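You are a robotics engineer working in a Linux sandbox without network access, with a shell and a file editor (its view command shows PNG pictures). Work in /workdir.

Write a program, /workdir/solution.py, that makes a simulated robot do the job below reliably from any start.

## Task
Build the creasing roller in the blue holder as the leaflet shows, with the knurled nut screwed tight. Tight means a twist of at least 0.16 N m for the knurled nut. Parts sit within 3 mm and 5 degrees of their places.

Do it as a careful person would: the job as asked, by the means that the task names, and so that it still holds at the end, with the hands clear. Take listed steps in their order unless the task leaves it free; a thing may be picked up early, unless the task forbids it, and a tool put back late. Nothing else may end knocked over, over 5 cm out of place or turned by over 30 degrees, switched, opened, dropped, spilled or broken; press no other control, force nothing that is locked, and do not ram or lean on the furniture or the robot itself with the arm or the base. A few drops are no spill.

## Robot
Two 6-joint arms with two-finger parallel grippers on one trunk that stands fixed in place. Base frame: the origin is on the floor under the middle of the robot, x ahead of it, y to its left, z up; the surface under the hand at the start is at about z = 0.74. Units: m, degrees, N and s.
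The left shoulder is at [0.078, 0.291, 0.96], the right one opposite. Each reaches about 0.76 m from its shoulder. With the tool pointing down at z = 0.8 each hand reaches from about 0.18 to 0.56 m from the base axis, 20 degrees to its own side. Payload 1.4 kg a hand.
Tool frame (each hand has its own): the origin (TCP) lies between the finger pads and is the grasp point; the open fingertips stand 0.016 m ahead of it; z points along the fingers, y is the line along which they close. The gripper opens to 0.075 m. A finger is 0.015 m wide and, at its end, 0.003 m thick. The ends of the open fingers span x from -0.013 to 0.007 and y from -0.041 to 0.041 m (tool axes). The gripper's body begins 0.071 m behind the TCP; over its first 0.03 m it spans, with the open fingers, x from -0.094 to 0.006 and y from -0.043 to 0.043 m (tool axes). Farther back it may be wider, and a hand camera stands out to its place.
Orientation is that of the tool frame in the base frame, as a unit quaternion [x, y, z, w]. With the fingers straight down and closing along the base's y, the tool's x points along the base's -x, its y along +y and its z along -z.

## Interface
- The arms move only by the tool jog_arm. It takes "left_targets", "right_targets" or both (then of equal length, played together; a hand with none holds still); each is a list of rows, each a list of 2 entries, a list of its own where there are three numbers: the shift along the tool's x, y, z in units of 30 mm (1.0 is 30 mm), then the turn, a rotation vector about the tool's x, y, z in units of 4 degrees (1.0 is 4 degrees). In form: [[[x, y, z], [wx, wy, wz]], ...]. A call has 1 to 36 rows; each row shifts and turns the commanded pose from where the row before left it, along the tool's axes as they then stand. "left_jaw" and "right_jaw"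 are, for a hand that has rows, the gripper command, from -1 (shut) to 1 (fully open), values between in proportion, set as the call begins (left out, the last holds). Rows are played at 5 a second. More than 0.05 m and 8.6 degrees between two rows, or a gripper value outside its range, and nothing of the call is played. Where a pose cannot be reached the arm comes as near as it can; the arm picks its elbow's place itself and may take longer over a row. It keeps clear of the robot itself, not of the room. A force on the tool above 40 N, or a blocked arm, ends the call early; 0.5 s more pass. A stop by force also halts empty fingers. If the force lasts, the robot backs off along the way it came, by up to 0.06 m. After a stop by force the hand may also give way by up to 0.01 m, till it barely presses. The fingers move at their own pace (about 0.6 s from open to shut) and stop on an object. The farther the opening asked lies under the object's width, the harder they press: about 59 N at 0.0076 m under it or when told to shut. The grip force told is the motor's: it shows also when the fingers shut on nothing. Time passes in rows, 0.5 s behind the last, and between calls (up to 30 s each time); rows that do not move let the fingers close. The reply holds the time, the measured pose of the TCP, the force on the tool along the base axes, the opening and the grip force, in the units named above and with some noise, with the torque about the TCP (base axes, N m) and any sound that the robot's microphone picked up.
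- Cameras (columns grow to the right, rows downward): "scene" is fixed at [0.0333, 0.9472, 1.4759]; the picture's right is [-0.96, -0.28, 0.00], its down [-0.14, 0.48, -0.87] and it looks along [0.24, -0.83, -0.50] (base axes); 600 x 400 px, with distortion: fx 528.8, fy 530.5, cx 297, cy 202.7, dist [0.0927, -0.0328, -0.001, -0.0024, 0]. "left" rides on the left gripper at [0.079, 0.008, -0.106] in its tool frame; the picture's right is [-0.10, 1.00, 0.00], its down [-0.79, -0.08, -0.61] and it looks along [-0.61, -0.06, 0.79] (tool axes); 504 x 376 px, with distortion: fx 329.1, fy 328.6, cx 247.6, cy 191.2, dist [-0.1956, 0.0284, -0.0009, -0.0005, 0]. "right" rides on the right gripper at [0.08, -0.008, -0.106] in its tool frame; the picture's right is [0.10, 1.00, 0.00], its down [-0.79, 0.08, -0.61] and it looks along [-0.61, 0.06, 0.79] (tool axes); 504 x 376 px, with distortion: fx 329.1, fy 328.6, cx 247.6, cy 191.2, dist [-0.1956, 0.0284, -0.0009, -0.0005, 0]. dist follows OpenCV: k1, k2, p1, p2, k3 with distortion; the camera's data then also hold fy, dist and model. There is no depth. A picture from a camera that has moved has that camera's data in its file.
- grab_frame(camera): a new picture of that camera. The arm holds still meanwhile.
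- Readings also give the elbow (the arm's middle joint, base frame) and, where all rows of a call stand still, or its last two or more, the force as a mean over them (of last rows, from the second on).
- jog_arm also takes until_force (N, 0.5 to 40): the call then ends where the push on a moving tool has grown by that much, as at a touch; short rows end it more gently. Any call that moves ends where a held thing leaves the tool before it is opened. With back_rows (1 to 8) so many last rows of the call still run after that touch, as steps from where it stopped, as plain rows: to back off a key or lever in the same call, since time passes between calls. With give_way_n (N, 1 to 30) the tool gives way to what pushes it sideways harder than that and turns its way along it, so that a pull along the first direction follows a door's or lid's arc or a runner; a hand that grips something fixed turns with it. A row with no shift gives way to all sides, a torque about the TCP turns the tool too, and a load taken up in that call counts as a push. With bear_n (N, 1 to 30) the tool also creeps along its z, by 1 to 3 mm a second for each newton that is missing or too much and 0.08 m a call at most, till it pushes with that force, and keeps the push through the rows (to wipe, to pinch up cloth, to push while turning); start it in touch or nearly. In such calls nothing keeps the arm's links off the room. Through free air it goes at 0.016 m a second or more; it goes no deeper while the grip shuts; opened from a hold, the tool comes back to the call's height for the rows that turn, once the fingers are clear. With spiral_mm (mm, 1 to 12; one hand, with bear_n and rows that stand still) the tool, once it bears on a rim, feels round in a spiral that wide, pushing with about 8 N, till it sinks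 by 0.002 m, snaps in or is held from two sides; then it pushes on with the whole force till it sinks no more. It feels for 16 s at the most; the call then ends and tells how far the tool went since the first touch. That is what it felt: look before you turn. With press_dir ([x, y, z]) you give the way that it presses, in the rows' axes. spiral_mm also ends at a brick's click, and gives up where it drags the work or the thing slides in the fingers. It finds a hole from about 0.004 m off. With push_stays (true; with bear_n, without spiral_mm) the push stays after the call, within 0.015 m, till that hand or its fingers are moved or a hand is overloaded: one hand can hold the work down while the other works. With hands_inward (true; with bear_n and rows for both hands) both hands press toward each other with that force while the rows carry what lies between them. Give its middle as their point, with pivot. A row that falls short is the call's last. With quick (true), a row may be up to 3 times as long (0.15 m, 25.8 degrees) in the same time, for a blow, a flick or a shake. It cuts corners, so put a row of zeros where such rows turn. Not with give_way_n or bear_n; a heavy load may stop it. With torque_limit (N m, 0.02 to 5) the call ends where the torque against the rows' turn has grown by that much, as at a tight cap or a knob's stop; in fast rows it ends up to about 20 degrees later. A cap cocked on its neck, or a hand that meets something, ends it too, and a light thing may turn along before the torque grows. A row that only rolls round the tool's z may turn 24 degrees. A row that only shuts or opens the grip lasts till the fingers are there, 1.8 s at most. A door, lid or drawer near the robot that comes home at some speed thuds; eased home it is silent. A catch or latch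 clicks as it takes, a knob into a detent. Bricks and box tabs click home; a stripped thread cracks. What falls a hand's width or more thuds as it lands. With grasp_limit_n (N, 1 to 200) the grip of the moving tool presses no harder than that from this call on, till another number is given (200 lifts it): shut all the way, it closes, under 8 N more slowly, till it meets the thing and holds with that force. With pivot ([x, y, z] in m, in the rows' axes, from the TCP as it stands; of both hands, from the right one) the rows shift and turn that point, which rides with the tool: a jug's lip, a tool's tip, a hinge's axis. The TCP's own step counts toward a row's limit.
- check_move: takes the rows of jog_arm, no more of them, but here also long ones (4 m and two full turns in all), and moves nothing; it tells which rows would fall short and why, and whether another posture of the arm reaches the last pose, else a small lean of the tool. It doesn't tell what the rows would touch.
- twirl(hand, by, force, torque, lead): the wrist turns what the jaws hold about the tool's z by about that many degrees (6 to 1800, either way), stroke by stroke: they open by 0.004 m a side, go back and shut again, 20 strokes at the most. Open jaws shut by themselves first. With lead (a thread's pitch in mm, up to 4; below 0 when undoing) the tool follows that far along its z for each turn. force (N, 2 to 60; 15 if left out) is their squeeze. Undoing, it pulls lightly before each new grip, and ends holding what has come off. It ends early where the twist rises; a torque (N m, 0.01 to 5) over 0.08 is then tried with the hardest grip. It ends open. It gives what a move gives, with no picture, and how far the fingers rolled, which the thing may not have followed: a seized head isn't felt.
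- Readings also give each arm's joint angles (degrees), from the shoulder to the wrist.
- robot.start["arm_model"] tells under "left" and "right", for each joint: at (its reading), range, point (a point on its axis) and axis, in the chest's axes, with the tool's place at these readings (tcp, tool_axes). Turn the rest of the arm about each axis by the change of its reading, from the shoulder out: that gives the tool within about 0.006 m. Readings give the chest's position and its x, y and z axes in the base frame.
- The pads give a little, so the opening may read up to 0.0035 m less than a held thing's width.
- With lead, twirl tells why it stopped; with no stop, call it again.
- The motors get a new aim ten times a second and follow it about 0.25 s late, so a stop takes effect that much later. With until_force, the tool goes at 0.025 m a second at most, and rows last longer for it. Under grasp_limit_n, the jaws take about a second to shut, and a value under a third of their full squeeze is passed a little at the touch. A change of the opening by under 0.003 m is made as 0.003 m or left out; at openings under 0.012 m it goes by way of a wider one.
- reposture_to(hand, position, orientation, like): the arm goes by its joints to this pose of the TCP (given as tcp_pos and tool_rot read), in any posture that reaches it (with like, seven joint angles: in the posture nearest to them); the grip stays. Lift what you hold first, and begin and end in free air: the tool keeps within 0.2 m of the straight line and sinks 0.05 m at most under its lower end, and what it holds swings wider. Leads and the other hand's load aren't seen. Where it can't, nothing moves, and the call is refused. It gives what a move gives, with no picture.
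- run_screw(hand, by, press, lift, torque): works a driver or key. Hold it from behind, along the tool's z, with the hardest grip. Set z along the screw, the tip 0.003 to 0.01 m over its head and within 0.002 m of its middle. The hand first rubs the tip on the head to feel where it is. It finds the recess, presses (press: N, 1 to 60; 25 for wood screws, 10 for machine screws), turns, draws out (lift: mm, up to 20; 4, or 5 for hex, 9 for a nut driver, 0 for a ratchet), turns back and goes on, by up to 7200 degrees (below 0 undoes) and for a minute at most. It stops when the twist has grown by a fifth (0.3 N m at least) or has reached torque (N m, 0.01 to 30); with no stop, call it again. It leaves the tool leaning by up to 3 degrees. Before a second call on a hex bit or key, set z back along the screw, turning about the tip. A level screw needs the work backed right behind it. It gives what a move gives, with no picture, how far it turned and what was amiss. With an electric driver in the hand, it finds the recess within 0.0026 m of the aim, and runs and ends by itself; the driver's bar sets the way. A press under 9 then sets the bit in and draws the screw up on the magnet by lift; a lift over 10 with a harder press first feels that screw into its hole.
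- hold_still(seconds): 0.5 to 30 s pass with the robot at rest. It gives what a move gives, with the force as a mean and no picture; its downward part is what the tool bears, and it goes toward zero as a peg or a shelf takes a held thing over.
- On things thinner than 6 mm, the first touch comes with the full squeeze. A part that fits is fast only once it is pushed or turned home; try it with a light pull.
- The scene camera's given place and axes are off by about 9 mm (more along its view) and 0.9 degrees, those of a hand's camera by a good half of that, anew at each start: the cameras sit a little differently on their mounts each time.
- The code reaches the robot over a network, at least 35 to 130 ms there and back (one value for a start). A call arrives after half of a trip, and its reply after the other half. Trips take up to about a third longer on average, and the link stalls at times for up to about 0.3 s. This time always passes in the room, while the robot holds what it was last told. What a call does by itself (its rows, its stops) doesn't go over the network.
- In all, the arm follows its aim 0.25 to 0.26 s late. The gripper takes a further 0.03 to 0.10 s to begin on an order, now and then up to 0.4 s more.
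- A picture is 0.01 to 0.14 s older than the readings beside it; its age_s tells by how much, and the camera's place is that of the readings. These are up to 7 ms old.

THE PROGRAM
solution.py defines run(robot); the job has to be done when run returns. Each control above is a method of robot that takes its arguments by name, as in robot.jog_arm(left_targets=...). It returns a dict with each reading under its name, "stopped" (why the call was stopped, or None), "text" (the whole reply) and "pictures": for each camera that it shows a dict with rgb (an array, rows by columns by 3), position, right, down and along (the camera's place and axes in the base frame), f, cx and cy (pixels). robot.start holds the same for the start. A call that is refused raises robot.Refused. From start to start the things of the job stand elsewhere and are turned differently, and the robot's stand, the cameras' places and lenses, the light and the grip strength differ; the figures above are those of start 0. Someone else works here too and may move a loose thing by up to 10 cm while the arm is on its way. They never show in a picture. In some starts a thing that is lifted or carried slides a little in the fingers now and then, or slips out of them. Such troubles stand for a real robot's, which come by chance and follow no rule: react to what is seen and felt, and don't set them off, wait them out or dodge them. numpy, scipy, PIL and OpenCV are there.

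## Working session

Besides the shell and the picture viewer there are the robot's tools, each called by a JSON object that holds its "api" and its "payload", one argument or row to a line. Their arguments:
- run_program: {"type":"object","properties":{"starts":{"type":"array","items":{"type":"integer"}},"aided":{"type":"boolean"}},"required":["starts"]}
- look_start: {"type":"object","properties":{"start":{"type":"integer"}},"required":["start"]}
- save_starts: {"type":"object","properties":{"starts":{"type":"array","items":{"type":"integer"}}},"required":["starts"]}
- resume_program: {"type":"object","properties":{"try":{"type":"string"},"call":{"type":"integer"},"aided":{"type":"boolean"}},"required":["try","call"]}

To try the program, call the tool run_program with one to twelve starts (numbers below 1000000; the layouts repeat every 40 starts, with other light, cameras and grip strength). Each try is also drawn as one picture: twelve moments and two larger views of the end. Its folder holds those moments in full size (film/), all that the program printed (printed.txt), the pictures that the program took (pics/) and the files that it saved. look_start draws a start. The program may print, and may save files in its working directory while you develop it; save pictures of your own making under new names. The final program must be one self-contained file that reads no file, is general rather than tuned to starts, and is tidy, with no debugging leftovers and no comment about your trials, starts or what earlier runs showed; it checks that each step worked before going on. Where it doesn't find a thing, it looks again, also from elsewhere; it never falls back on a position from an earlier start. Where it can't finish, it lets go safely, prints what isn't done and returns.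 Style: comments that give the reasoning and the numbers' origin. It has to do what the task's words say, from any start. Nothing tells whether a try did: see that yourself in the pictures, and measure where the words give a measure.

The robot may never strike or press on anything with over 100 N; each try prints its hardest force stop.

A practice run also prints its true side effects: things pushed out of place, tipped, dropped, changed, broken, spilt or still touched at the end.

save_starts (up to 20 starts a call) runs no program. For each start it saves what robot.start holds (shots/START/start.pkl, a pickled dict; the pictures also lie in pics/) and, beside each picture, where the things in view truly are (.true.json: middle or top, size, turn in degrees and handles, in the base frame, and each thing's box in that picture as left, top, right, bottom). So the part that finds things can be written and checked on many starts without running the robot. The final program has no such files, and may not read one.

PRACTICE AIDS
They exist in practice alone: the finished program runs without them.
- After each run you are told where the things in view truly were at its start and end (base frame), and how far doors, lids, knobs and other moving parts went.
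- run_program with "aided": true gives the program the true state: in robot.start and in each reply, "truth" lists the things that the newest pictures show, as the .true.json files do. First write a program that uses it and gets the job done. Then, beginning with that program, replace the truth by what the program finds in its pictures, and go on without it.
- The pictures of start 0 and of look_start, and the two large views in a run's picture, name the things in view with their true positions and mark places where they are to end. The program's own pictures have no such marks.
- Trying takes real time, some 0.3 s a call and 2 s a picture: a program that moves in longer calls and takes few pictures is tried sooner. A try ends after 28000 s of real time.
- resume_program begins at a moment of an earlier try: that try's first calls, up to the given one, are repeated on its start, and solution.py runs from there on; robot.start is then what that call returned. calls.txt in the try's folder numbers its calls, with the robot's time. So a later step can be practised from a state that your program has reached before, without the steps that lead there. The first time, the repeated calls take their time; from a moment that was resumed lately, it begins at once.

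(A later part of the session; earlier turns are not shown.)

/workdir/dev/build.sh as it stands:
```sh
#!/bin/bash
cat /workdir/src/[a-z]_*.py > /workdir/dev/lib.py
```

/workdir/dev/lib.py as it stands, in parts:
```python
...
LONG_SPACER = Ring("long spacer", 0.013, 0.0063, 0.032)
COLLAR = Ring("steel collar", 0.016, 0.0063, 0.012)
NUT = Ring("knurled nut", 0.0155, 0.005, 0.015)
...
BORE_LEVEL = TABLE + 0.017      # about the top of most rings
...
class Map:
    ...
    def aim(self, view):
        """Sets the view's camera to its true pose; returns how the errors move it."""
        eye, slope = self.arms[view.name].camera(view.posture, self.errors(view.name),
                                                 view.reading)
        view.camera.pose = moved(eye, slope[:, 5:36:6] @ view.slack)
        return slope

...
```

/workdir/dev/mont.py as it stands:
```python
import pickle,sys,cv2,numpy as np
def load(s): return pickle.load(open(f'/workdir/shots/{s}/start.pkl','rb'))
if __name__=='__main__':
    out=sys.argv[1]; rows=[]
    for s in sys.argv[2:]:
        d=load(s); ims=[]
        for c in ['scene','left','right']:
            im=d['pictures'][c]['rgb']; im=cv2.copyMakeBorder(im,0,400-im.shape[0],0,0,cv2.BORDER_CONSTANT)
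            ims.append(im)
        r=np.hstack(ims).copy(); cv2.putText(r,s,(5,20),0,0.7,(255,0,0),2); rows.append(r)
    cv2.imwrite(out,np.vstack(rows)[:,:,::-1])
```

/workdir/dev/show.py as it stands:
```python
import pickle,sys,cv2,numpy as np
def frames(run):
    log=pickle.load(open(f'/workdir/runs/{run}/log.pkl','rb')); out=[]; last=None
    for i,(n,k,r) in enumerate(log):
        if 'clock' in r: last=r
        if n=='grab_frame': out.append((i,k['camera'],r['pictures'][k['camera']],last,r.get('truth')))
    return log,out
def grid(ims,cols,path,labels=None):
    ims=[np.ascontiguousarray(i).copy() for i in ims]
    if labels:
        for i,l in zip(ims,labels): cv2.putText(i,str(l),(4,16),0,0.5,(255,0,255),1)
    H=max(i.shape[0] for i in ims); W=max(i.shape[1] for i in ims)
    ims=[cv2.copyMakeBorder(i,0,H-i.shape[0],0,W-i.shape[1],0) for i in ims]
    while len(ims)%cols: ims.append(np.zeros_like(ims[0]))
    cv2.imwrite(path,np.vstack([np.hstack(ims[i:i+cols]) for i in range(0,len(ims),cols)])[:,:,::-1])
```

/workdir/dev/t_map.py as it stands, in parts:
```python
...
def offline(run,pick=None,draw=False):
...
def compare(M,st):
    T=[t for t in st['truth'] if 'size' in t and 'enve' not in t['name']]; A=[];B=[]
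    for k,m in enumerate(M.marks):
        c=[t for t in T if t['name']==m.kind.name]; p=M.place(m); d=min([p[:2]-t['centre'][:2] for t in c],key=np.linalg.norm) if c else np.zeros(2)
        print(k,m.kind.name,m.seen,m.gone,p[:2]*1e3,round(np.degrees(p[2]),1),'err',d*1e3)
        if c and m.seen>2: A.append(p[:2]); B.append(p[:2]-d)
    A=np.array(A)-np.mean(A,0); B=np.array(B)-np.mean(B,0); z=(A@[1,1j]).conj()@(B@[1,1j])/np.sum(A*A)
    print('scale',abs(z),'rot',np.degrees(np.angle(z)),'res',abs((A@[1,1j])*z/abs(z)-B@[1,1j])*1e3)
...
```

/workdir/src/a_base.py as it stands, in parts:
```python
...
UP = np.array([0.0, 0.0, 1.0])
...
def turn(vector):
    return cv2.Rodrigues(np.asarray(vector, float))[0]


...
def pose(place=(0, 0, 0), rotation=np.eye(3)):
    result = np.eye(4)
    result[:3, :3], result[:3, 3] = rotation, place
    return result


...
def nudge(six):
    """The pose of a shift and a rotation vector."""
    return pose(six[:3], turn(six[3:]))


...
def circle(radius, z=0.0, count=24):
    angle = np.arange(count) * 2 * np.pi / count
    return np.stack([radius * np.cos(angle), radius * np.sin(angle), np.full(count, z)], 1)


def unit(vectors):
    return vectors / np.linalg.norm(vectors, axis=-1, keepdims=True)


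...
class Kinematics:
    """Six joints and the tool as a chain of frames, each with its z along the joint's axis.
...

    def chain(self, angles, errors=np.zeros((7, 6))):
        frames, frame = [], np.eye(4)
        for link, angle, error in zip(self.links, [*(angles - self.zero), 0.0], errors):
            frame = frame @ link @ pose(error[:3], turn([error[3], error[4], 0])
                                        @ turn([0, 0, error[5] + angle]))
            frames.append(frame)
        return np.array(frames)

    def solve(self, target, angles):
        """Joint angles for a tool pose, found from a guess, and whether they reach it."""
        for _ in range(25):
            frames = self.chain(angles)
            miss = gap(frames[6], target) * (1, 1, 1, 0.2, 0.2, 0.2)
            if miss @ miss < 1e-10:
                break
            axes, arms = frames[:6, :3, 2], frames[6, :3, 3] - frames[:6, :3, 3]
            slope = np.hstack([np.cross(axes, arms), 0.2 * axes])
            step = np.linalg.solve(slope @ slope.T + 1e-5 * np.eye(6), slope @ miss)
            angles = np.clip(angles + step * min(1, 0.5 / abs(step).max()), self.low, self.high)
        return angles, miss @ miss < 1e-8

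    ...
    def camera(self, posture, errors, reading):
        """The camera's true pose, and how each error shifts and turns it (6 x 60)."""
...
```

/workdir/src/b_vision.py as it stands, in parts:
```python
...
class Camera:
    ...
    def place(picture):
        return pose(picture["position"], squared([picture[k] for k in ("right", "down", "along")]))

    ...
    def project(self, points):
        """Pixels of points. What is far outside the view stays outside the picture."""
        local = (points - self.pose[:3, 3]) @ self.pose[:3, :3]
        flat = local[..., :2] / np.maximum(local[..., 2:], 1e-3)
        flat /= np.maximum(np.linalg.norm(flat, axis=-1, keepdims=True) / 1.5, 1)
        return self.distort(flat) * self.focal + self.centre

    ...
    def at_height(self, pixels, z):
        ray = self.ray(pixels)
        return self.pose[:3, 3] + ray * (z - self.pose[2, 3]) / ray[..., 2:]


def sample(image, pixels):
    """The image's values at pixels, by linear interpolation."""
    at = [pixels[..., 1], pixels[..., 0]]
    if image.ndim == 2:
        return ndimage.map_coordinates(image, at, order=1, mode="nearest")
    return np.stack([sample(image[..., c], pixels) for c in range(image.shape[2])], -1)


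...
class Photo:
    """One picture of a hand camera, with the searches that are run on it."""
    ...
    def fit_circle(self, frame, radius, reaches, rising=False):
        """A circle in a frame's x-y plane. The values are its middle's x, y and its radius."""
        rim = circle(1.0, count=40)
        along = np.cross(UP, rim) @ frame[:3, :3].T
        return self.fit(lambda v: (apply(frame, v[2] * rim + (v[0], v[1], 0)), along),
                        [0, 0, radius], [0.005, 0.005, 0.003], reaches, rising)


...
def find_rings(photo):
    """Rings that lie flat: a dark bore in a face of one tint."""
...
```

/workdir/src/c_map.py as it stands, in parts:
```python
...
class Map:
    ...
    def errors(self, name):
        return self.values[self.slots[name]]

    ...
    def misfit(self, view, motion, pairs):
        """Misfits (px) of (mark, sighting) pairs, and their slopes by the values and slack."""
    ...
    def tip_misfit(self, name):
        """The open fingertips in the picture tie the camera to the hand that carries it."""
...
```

View /workdir/v/a.png

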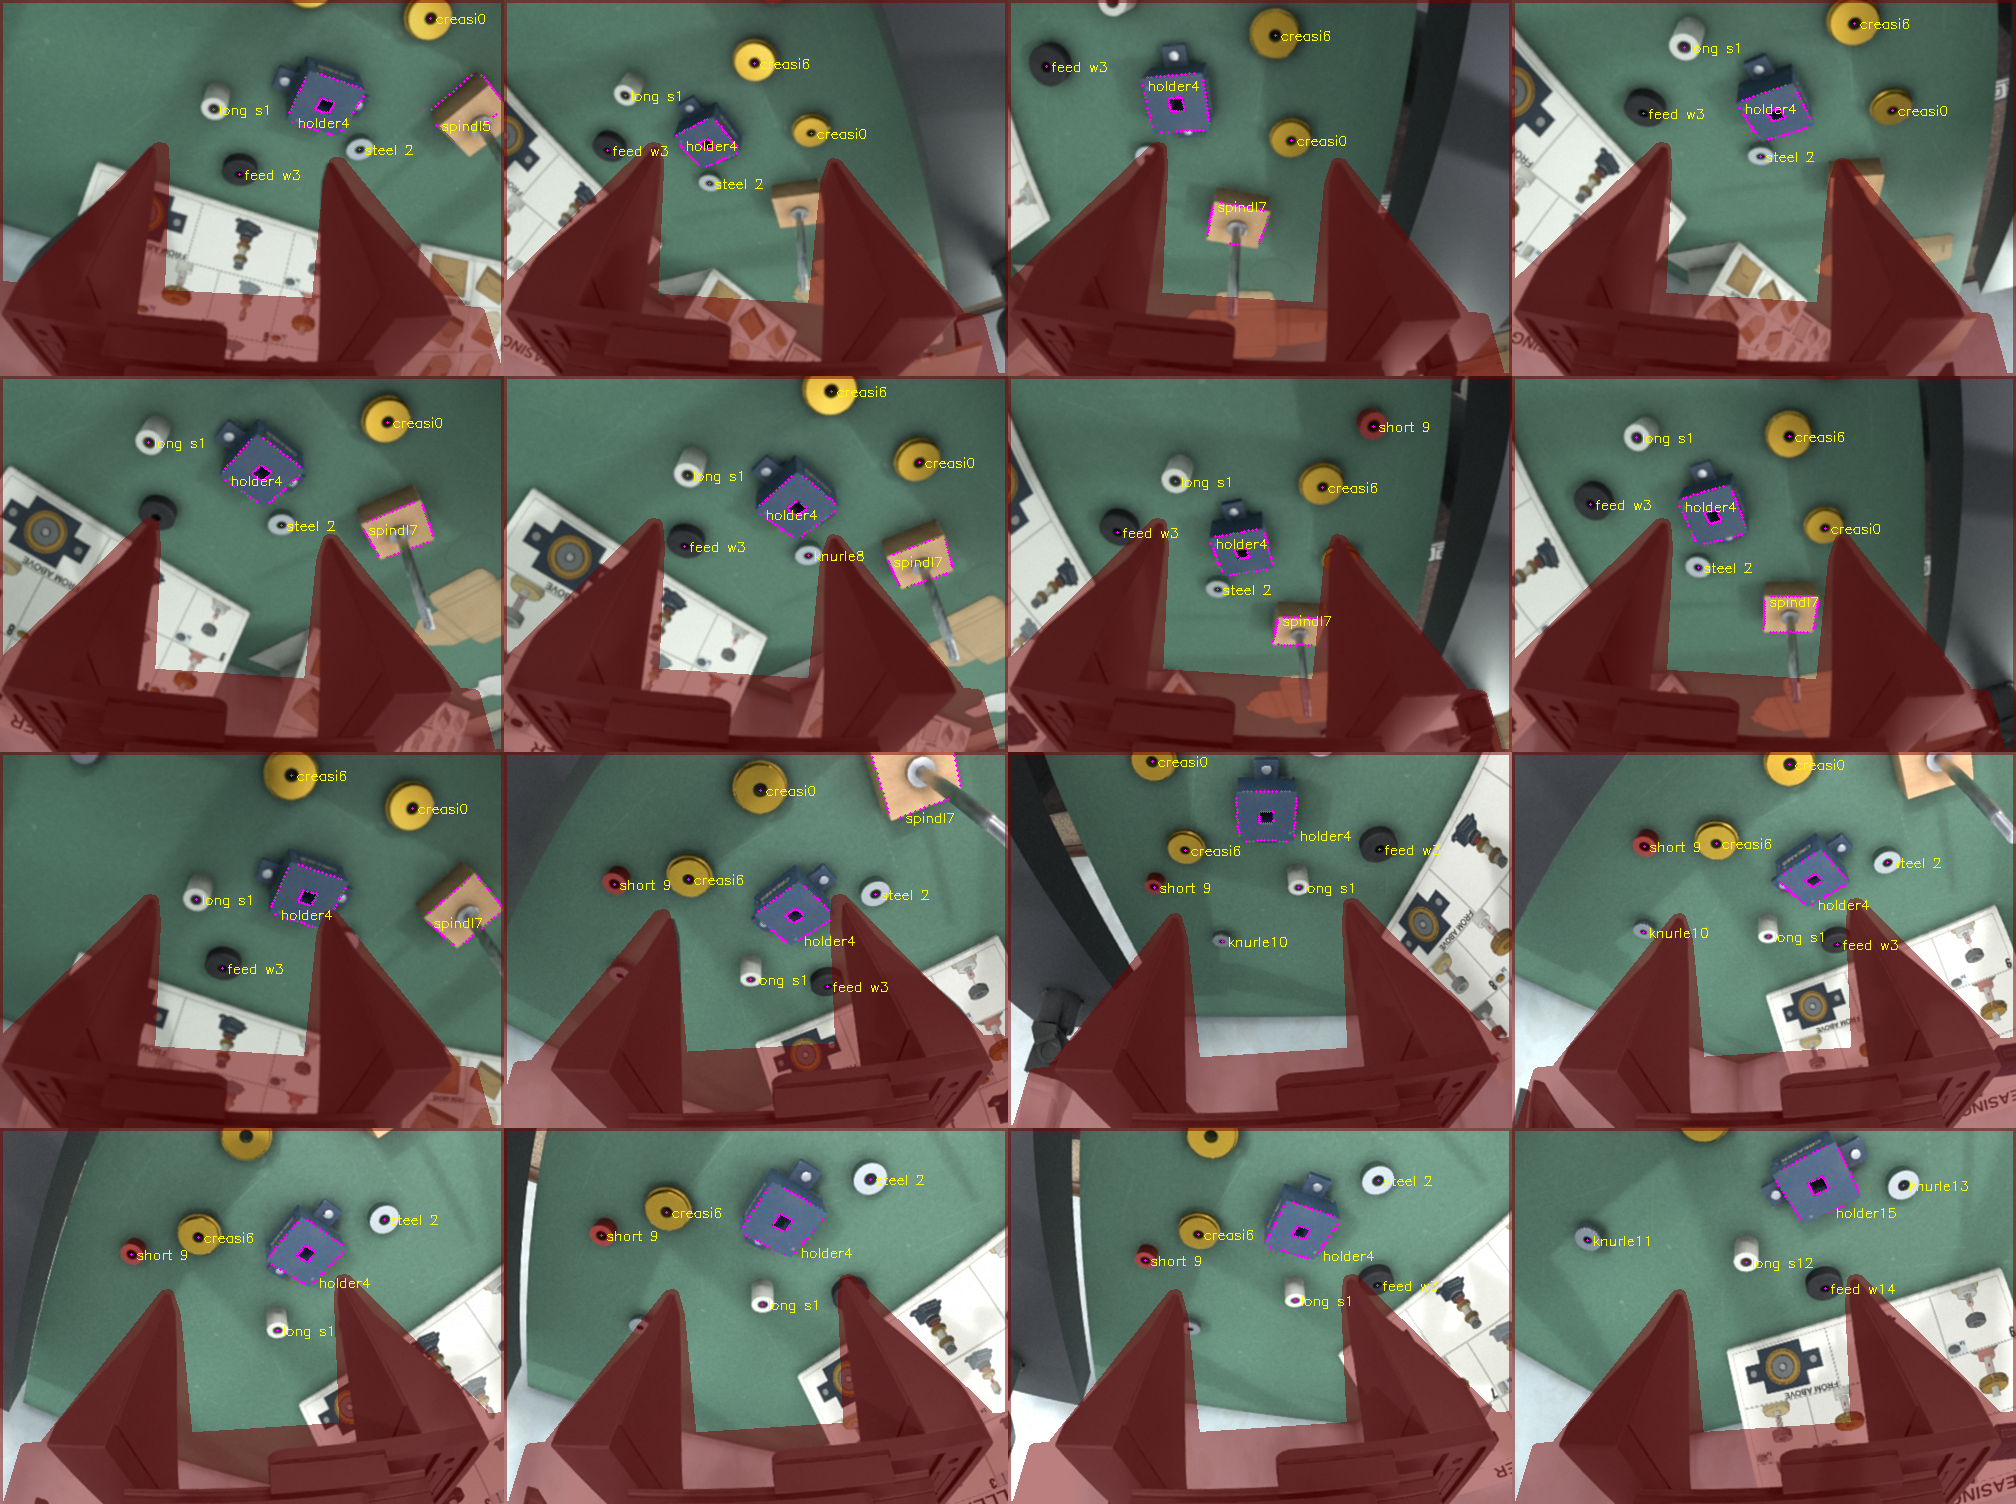

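```bash
cd /workdir/src; python3 - <<'EOF'
s=open('a_base.py').read()
old=s[s.index("    def chain(self"):s.index("    def solve(self")]
new='''    def chain(self, angles, errors=None):
        """The frame in which each joint turns, and last the tool's."""
        frames, frame = [], np.eye(4)
        for i, link in enumerate(self.links):
            frame = frame @ link if errors is None else frame @ link @ nudge(errors[i])
            frames.append(frame)
            if i < 6:
                frame = frame @ pose(rotation=turn((angles[i] - self.zero[i]) * UP))
        return np.array(frames)

'''
s=s.replace(old,new); open('a_base.py','w').write(s)
EOF
../dev/build.sh; cd ../dev; for r in 8 5 27; do python3 t_map.py 005_start$r | grep -v ' t '; done
```

```text
0 creasing wheel 11 False [265.26   2.26] 0.0 err [-7.74 -6.74]
1 long spacer 16 False [ 416.88 -163.24] 0.0 err [-11.12 -10.24]
2 steel collar 13 False [431.95  14.17] 0.0 err [-7.05 -9.83]
3 feed wheel 15 False [ 514.51 -112.98] 0.0 err [ -9.49 -11.98]
4 holder 18 False [377.54 -58.83] -1.1 err [0. 0.]
5 spindle block 1 False [329.17  90.41] -17.5 err [-13.83 -31.59]
6 creasing wheel 15 False [ 277.66 -112.2 ] 0.0 err [-10.34  -7.2 ]
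7 spindle block 8 False [336.96 114.44] -17.7 err [-6.04 -7.56]
8 knurled nut 2 False [430.25  12.2 ] 0.0 err [115.25 302.2 ]
9 short spacer 8 False [ 222.56 -169.38] 0.0 err [-11.44  -5.38]
10 knurled nut 4 False [ 300.62 -297.72] 0.0 err [-14.38  -7.72]
scale 0.9979325024816635 rot 1.205491308261554 res [0.13 0.4  0.52 0.65 0.34 0.84 0.38 0.43]
0 feed wheel 9 False [303.98 106.91] 0.0 err [-2.02  3.91]
1 creasing wheel 14 False [ 423.58 -174.72] 0.0 err [0.58 3.28]
2 steel collar 16 False [447.64  45.4 ] 0.0 err [-0.36  4.4 ]
3 long spacer 18 False [435.21 -68.74] 0.0 err [0.21 4.26]
4 knurled nut 14 False [ 494.52 -199.12] 0.0 err [1.52 3.88]
5 holder 18 False [386.19   4.17] 0.5 err [0. 0.]
6 spindle block 11 False [444.03 123.25] -11.9 err [-1.97  5.25]
7 creasing wheel 6 False [241.82  21.05] 0.0 err [-1.18  3.05]
8 short spacer 7 False [ 249.12 -110.87] 0.0 err [0.12 2.13]
9 long spacer 2 False [446.53 124.66] 0.0 err [ 11.53 197.66]
scale 0.9955928278797347 rot -0.4848294920581249 res [0.9  0.89 0.69 0.29 0.98 0.97 0.56 0.55]
0 creasing wheel 8 False [206.66 227.43] 0.0 err [0.66 4.43]
1 long spacer 17 False [330.76  77.5 ] 0.0 err [2.76 5.5 ]
2 knurled nut 12 False [344.98 204.33] 0.0 err [0.98 5.33]
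3 steel collar 8 False [ 508.91 -106.57] 0.0 err [5.91 6.43]
4 holder 16 False [390.69   5.97] 0.7 err [0. 0.]
5 spindle block 15 False [470.23 154.16] -17.3 err [2.23 6.16]
6 feed wheel 10 False [306.19 -54.79] 0.0 err [4.19 4.21]
7 short spacer 10 False [310.4   16.69] 0.0 err [3.4  4.69]
8 creasing wheel 9 False [ 402.6 -165.1] 0.0 err [5.6 4.9]
9 spindle block 1 False [449.39 143.52] -17.1 err [-18.61  -4.48]
10 spindle block 1 False [447.71 161.43] -17.7 err [-20.29  13.43]
11 knurled nut 4 False [ 506.2  -104.44] 0.0 err [ 162.2  -303.44]
scale 0.7582261651298142 rot 4.958096427563701 res [ 41.06  37.72  46.82  47.63  52.3   29.07  32.5   37.01 303.57]
```

```bash
cd /workdir/dev; cat > t_map2.py <<'EOF'
from t_map import *
import pickle
for run in ('005_start8','005_start5','005_start27'):
    M,st,_=offline(run,list(range(0,36))+list(range(42,78))); print(run)
    pickle.dump((M,st),open(run+'.map','wb'))
    compare(M,st)
    for h in M.arms:
        e=M.errors(h); z=e/Kinematics.SPREAD
        print(h,'off',np.degrees(e[5:36:6]),'flex',np.degrees(e[42:48]),'play',np.degrees(e[48:54]),'seat',e[54:57]*1e3,np.degrees(e[57:]),'tips',[len(t) for t in M.tips[h]],M.tip_misfit(h)[0])
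        print('  z',z[:42].reshape(7,6)[:,:5].ravel().round(1),z[41].round(1))
    res={}
    for v in M.views:
        M.aim(v)
        for m,s in v.sightings:
            if m.seen>4: res.setdefault(s.kind.name,[]).extend(M.misfit(v,np.zeros((6,60)),[(m,s)])[0])
    print({k:round(float(np.std(v)),2) for k,v in res.items()},'slack',np.degrees(np.std([v.slack for v in M.views],0)).round(3))
EOF
python3 t_map2.py
```

```text
005_start8
0 creasing wheel 48 False [264.69   2.05] 0.0 err [-8.31 -6.95]
1 long spacer 67 False [ 417.08 -162.88] 0.0 err [-10.92  -9.88]
2 steel collar 50 False [431.39  14.58] 0.0 err [-7.61 -9.42]
3 feed wheel 59 False [ 514.52 -112.25] 0.0 err [ -9.48 -11.25]
4 holder 72 False [377.27 -58.57] -0.9 err [0. 0.]
5 spindle block 1 False [328.32  90.44] -17.3 err [-14.68 -31.56]
6 creasing wheel 62 False [ 277.6  -112.36] 0.0 err [-10.4   -7.36]
7 spindle block 2 False [325.21  80.62] -18.2 err [-17.79 -41.38]
8 spindle block 1 False [329.81  95.83] -17.9 err [-13.19 -26.17]
9 spindle block 27 False [335.88 114.5 ] -17.5 err [-7.12 -7.5 ]
10 knurled nut 16 False [429.62  12.7 ] 0.0 err [114.62 302.7 ]
11 spindle block 1 False [603.89 304.22] 38.2 err [260.89 182.22]
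12 spindle block 1 False [233.17 421.66] -2.6 err [-109.83  299.66]
13 short spacer 34 False [ 222.78 -169.67] 0.0 err [-11.22  -5.67]
14 knurled nut 24 False [ 301.18 -297.64] 0.0 err [-13.82  -7.64]
15 knurled nut 1 False [345.09 132.26] 0.0 err [ 30.09 422.26]
16 long spacer 1 False [337.91 115.02] 0.0 err [-90.09 268.02]
scale 0.8120828628493816 rot -3.005690137293058 res [ 29.73  43.87  40.46  48.43  33.65  33.11 295.75  31.83  42.47]
left off [ 0.6   0.61  0.39  0.78 -1.53  4.18] flex [ 0.    0.04  0.02  0.29  0.99 -0.  ] play [-0.08 -0.    0.01  0.   -0.03 -0.02] seat [-4.32 -1.16 -0.78] [0.23 0.17 0.15] tips [33, 30] [-0.04  0.09  0.08 -0.08]
  z [-1.8  0.1 -0.4  4.7 -1.3 -0.2 -0.4  0.3  0.5  0.   0.1 -0.2  0.3  0.1 -0.2  0.9 -0.1  0.3 -0.2  0.2 -0.3  0.5  0.1 -0.  -0.3  0.7  1.2  1.2  0.9  1.1  0.2  0.9 -0.8
 -0.1  0.2] -0.5
right off [-0.18  0.41  0.09  2.88  2.07  0.19] flex [0.   0.02 0.01 0.31 0.82 0.  ] play [-0.1  -0.03 -0.01 -0.01 -0.05 -0.01] seat [ 3.75 -1.28  2.46] [-0.29  0.01 -0.23] tips [25, 22] [-0.11 -0.03  0.09  0.04]
  z [-1.8 -0.1 -1.3 -2.8 -0.6 -0.2  1.3 -0.2  0.3 -0.   0.  -0.  -0.2  0.1  0.8  0.4 -0.3 -0.2  0.3  0.6 -0.2  0.1  0.3  0.1  0.4 -1.   0.5 -1.7 -0.3  0.3  0.6 -0.4 -1.1
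  0.2 -0.3] 0.1
{'creasing wheel': 0.08, 'long spacer': 0.09, 'steel collar': 0.07, 'feed wheel': 0.1, 'holder': 0.26, 'spindle block': 0.29, 'knurled nut': 0.21, 'short spacer': 0.08} slack [0.04 0.01 0.01 0.01 0.02 0.02]
005_start5
0 feed wheel 36 False [303.95 104.48] 0.0 err [-2.05  1.48]
1 creasing wheel 49 False [ 422.43 -177.48] 0.0 err [-0.57  0.52]
2 steel collar 68 False [447.43  42.58] 0.0 err [-0.57  1.58]
3 long spacer 71 False [434.5  -71.52] 0.0 err [-0.5   1.48]
4 knurled nut 52 False [ 493.31 -202.16] 0.0 err [0.31 0.84]
5 holder 72 False [385.75   1.56] 0.2 err [0. 0.]
6 spindle block 45 False [444.21 120.51] -12.2 err [-1.79  2.51]
7 creasing wheel 34 False [241.51  18.98] 0.0 err [-1.49  0.98]
8 spindle block 1 False [420.43  99.85] -12.5 err [-25.57 -18.15]
9 short spacer 27 False [ 248.2 -112.9] 0.0 err [-0.8  0.1]
10 knurled nut 1 False [457.7  137.93] 0.0 err [-35.3  340.93]
11 spindle block 2 False [435.47 122.49] -12.1 err [-10.53   4.49]
12 long spacer 6 False [446.82 121.87] 0.0 err [ 11.82 194.87]
13 knurled nut 1 False [445.1   44.26] 0.0 err [-47.9  247.26]
scale 0.8609304394878553 rot -3.487000910805857 res [ 17.16  26.39  25.04  24.41  30.31  24.68  12.96  15.58 169.41]
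left off [-0.54 -0.23 -0.31  1.35 -0.88  1.65] flex [ 0.    0.05  0.06  0.37  1.   -0.  ] play [-0.12 -0.01 -0.01  0.01 -0.04 -0.03] seat [-6.91  0.14  8.55] [0.36 0.12 0.04] tips [27, 21] [-0.09 -0.    0.11  0.01]
  z [-2.4 -0.2  0.7  2.2 -0.8  0.2  0.7  0.2 -0.  -0.   0.1 -0.5  0.2  0.  -0.2  1.  -0.4  0.2  0.1  0.1 -0.3  0.6 -0.1 -0.  -1.  -0.9  0.6  1.2 -0.8  0.5  0.4  0.1 -0.8
 -0.4  0.3] -0.1
right off [ 0.19  0.28  0.18 -0.13 -0.63  2.14] flex [ 0.    0.04  0.    0.35  0.75 -0.  ] play [-0.09 -0.02 -0.01 -0.02 -0.05 -0.04] seat [-1.09 -1.46  4.07] [-0.24  0.51  0.06] tips [24, 25] [-0.08 -0.06  0.11  0.09]
  z [-2.3  0.1 -0.2 -4.5  1.1 -0.5  0.2 -0.2 -0.2 -0.  -0.   0.  -0.2  0.6  0.   0.3  0.  -0.2 -0.3  0.4 -0.2  0.7 -0.2 -0.1  0.8 -0.2 -0.  -1.6 -0.  -0.1  0.4  0.6 -1.1
 -1.  -0.2] 0.1
{'feed wheel': 0.09, 'creasing wheel': 0.08, 'steel collar': 0.06, 'long spacer': 0.19, 'knurled nut': 0.08, 'holder': 0.23, 'spindle block': 0.17, 'short spacer': 0.07} slack [0.03 0.01 0.02 0.02 0.03 0.01]
005_start27
0 creasing wheel 29 False [205.5  226.33] 0.0 err [-0.5   3.33]
1 long spacer 70 False [329.4   76.78] 0.0 err [1.4  4.78]
2 knurled nut 49 False [343.63 203.41] 0.0 err [-0.37  4.41]
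3 steel collar 28 False [ 507.65 -107.22] 0.0 err [4.65 5.78]
4 holder 62 False [389.33   5.39] 0.8 err [0. 0.]
5 spindle block 60 False [468.82 153.51] -17.3 err [0.82 5.51]
6 short spacer 50 False [309.07  16.05] 0.0 err [2.07 4.05]
7 creasing wheel 32 False [ 401.36 -165.64] 0.0 err [4.36 4.36]
8 spindle block 1 False [461.44 128.32] -17.3 err [ -6.56 -19.68]
9 feed wheel 34 False [304.94 -55.34] 0.0 err [2.94 3.66]
10 spindle block 1 False [447.9  142.81] -17.1 err [-20.1   -5.19]
11 spindle block 2 False [445.29 160.89] -17.2 err [-22.71  12.89]
12 knurled nut 17 False [ 505.24 -104.9 ] 0.0 err [ 161.24 -303.9 ]
13 long spacer 1 False [472.81 150.74] 0.0 err [144.81  78.74]
14 spindle block 1 False [453.36 158.31] -17.8 err [-14.64  10.31]
scale 0.7586510886285865 rot 4.951222895824583 res [ 40.75  37.76  46.71  47.66  52.4   32.58  37.15  29.22 303.5 ]
left off [-0.95 -0.4  -0.05  0.44 -0.59 -2.94] flex [ 0.    0.05  0.04  0.41  0.96 -0.  ] play [-0.12 -0.03 -0.01 -0.01 -0.04 -0.02] seat [ 2.11 -3.19 10.06] [-0.24  0.19  0.16] tips [25, 23] [-0.05  0.02  0.05  0.02]
  z [ 0.1 -0.1  0.6  1.8  0.6  0.2  0.6 -0.3  0.7 -0.1 -0.1  0.3 -0.3  0.   0.1  0.2 -0.1 -0.3 -0.1  0.6  0.3  0.2 -0.  -0.  -0.1  1.2 -0.5  0.8 -0.4  0.4 -0.6  0.3 -0.5
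 -0.2 -0.4] 0.2
right off [ 0.3   0.22 -0.19 -1.52 -1.63 -1.49] flex [0.   0.06 0.04 0.27 0.82 0.  ] play [-0.12 -0.03 -0.01  0.01 -0.03 -0.01] seat [ 2.03 -1.15  5.63] [-0.27  0.41 -0.25] tips [26, 21] [-0.14 -0.09  0.1   0.08]
  z [ 0.1  0.1  0.1 -3.4  1.5  0.5 -0.1 -0.1 -0.2 -0.   0.2 -0.4 -0.1  0.3  0.4  0.4  0.2 -0.1 -0.2  0.3 -0.1  0.2  0.1 -0.2 -0.  -0.5  0.5 -1.5 -0.6  0.3  1.1 -0.8 -1.
 -0.4 -0.2] 0.0
{'creasing wheel': 0.08, 'long spacer': 0.08, 'knurled nut': 0.13, 'steel collar': 0.15, 'holder': 0.26, 'spindle block': 0.18, 'short spacer': 0.07, 'feed wheel': 0.07} slack [0.03 0.01 0.01 0.01 0.02 0.01]
```

```bash
cd /workdir/dev; cat > t_pale.py <<'EOF'
from t_map import *
import pickle, json, glob
from mont import load
def feats(photo,pixel,z):
    cam=photo.camera; middle=cam.at_height(pixel,z)
    bore=photo.fit_circle(pose(middle),0.0058,(3,2,1.5),rising=True)
    spokes=circle(1.0,count=32); spokes=spokes[spokes@unit(middle-cam.pose[:3,3])>-0.01]
    radii=np.arange(0.0,0.022,0.0002); prof=sample(photo.rgb,cam.project(middle+radii[:,None,None]*spokes))
    ch=np.linalg.norm(np.gradient(prof,axis=0),axis=2); m=np.median(ch,1); k=45+np.argmax(m[45:100]); rim=radii[k]
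    each=radii[45+np.argmax(ch[45:100],0)]
    d=np.linalg.norm(middle-cam.pose[:3,3]); face=np.median(sample(photo.tones,cam.project(middle+circle(0.0095))),0)
    return [rim*1e3,bore.values[2]*1e3,d,np.degrees(np.arccos((cam.pose[2,3]-z)/d)),*face,np.median(abs(each-rim))*1e3]
out=[]; crops={}
def do(pic,T,cam=None):
    ph=Photo(pic)
    if cam is not None: ph.camera.pose=cam
    for s in find_rings(ph):
        if s.kind in (NUT,COLLAR,LONG_SPACER):
            t=min(T,key=lambda t:np.linalg.norm(s.place[:2]-t['centre'][:2]))
            if np.linalg.norm(s.place[:2]-t['centre'][:2])<0.04 and t['name'] in (NUT.name,COLLAR.name,LONG_SPACER.name):
                out.append((t['name'],s.kind.name,feats(ph,s.pixels[0],BORE_LEVEL)))
                u,v=s.pixels[0].round().astype(int); im=cv2.copyMakeBorder(pic['rgb'],30,30,30,30,0)[v:v+60,u:u+60]; crops.setdefault(t['name'],[]).append(cv2.resize(im,None,fx=2,fy=2,interpolation=cv2.INTER_CUBIC))
for s in range(40):
    d=load(s)
    for h in('left','right'):
        T=[t for t in json.load(open(glob.glob(f'/workdir/shots/{s}/pics/*{h}.true.json')[0]))['things'] if 'size' in t]
        if T: do(d['pictures'][h],T)
for run in ('005_start8','005_start5','005_start27','006_start8'):
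    log,fr=frames(run); T=[t for t in log[0][2]['truth'] if 'size' in t]
    for f in fr[::3 if '005' in run else 1]: do(f[2],T)
pickle.dump(out,open('pale.pkl','wb'))
grid(sum([c[:32] for c in crops.values()],[]),16,'/workdir/v/a.png')
for n in crops:
    F=np.array([o[2] for o in out if o[0]==n]); print(n,len(F),'wrong',sum(o[0]==n and o[1]!=n for o in out))
    F=np.c_[F,F[:,0]+F[:,1],F[:,0]/F[:,1]]
    print(np.percentile(F,[0,5,50,95,100],axis=0))
EOF
python3 t_pale.py
```

```text
knurled nut 95 wrong 6
[[ 9.    4.19  0.16 10.52 -0.02 -0.1  -0.22  0.2  13.7   1.91]
 [14.34  4.36  0.33 18.8  -0.02 -0.09  0.03  0.2  18.96  2.91]
 [15.    4.76  0.42 41.89  0.01 -0.05  0.18  0.4  19.8   3.14]
 [16.    5.14  0.55 56.37  0.03  0.    0.37  1.53 20.71  3.44]
 [16.2   5.37  0.6  62.03  0.04  0.03  0.51  5.2  21.37  3.55]]
long spacer 141 wrong 1
[[13.    5.2   0.18 15.97 -0.01 -0.2   0.37  0.   18.53  2.06]
 [13.4   5.83  0.3  20.41 -0.   -0.18  0.5   0.2  19.51  2.12]
 [14.    6.28  0.39 36.32  0.02 -0.16  0.63  0.2  20.38  2.24]
 [14.8   6.59  0.5  54.13  0.04 -0.08  0.77  0.7  21.35  2.41]
 [16.2   7.15  0.59 77.09  0.05 -0.03  0.81  2.   23.35  2.77]]
steel collar 126 wrong 15
[[14.6   4.87  0.17  9.82 -0.   -0.23  0.15  0.   19.63  2.53]
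 [15.25  5.14  0.33 20.71 -0.   -0.14  0.27  0.2  20.81  2.61]
 [16.2   5.87  0.4  40.69  0.01 -0.08  0.44  0.3  22.08  2.74]
 [17.2   6.15  0.53 58.25  0.04 -0.05  0.62  1.   22.85  3.19]
 [17.4   6.47  0.59 70.72  0.05 -0.01  0.68  1.9  23.67  3.33]]
```

View /workdir/v/a.png

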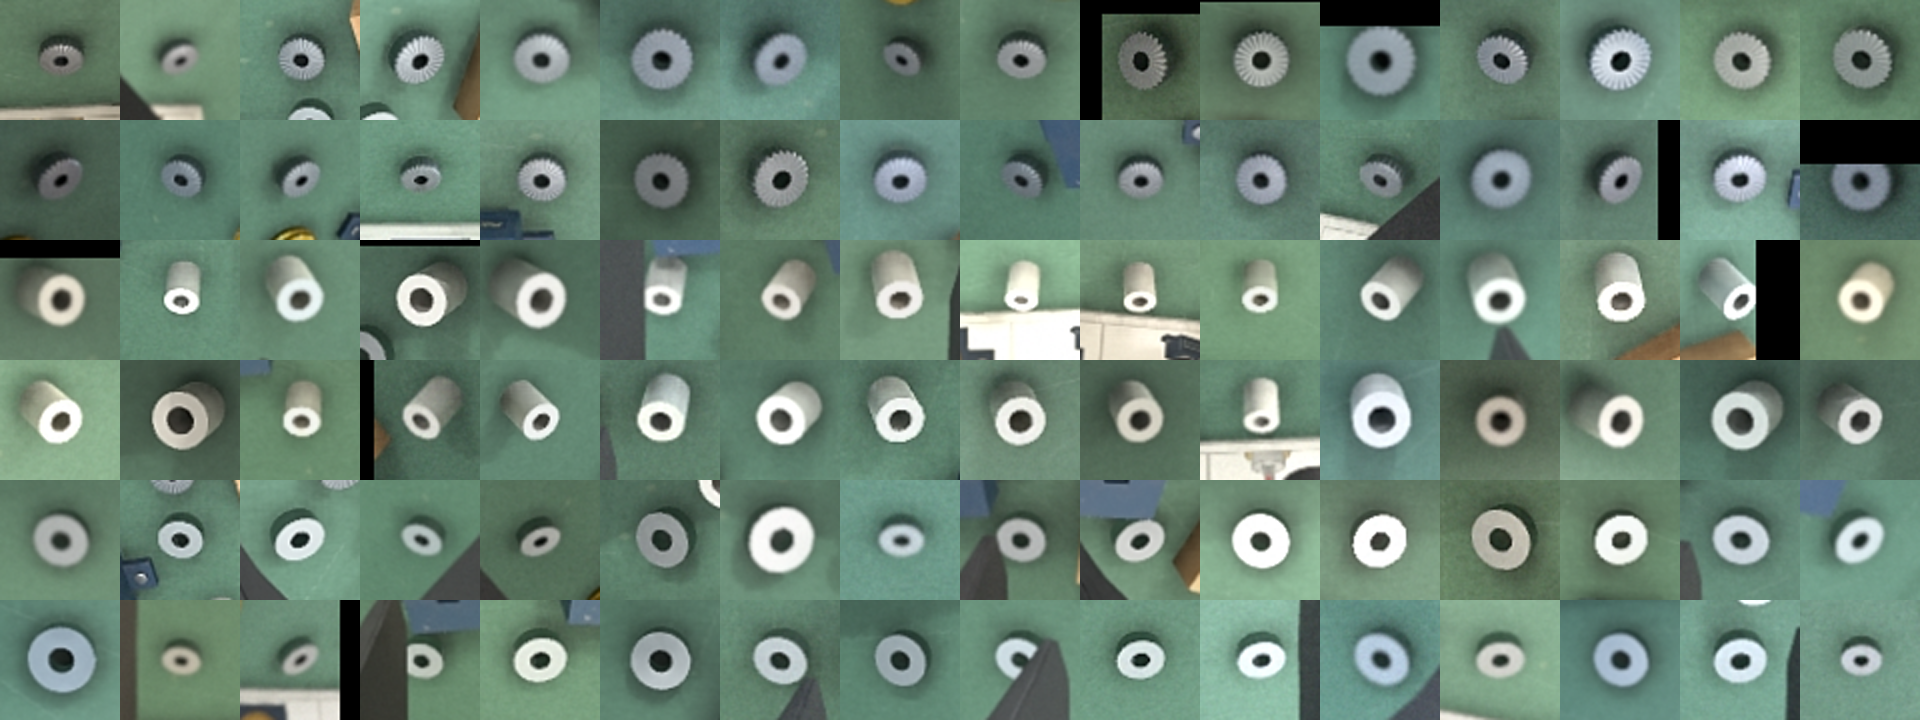

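```bash
cd /workdir/dev; python3 - <<'EOF'
s=open('t_pale.py').read()
s=s.replace("    cam=photo.camera; middle","    cam=photo.camera; keep=photo.rgb; photo.rgb=cv2.GaussianBlur(((photo.raw/255.)**2.2*400).astype(np.float32),(0,0),0.6); middle")
s=s.replace("    return [rim","    photo.rgb=keep\n    return [rim").replace("    ph=Photo(pic)\n","    ph=Photo(pic); ph.raw=pic['rgb']\n").replace("pale.pkl","pale2.pkl")
open('t_pale2.py','w').write(s)
EOF
python3 t_pale2.py; python3 - <<'EOF'
import pickle,numpy as np,cv2
im=np.full((700,1400,3),255,np.uint8)
for k,f in enumerate(('pale.pkl','pale2.pkl')):
    for n,_,F in pickle.load(open('/workdir/dev/'+f,'rb')):
        c={'knurled nut':(255,0,0),'long spacer':(0,160,0),'steel collar':(0,0,255)}[n]
        cv2.circle(im,(int(k*700+(F[0]-12)*110+np.random.rand()*15),int(700-(F[1]-3.8)*190)),4 if F[2]<0.42 else 2,c,-1)
cv2.imwrite('/workdir/v/a.png',im)
EOF
```

```text
knurled nut 95 wrong 6
[[ 9.    4.94  0.16 10.52 -0.02 -0.1  -0.22  0.2  14.42  1.66]
 [14.2   5.12  0.33 18.8  -0.02 -0.09  0.03  0.2  19.23  2.67]
 [14.8   5.35  0.42 41.89  0.01 -0.05  0.18  0.4  20.11  2.79]
 [15.8   5.61  0.55 56.37  0.03  0.    0.37  1.46 21.33  2.9 ]
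 [16.2   5.87  0.6  62.03  0.04  0.03  0.51  5.2  21.71  3.  ]]
long spacer 141 wrong 1
[[12.2   5.44  0.18 15.97 -0.01 -0.2   0.37  0.   18.21  1.96]
 [13.    6.27  0.3  20.41 -0.   -0.18  0.5   0.1  19.47  1.99]
 [13.8   6.74  0.39 36.32  0.02 -0.16  0.63  0.2  20.54  2.04]
 [14.4   7.03  0.5  54.13  0.04 -0.08  0.77  0.8  21.44  2.15]
 [16.    7.74  0.59 77.09  0.05 -0.03  0.81  2.   23.74  2.61]]
steel collar 126 wrong 15
[[14.6   5.68  0.17  9.82 -0.   -0.23  0.15  0.   20.48  2.39]
 [15.2   5.96  0.33 20.71 -0.   -0.14  0.27  0.12 21.24  2.44]
 [16.    6.38  0.4  40.69  0.01 -0.08  0.44  0.3  22.26  2.49]
 [16.75  6.57  0.53 58.25  0.04 -0.05  0.62  1.08 23.3   2.63]
 [17.4   6.87  0.59 70.72  0.05 -0.01  0.68  2.2  23.96  2.85]]
```

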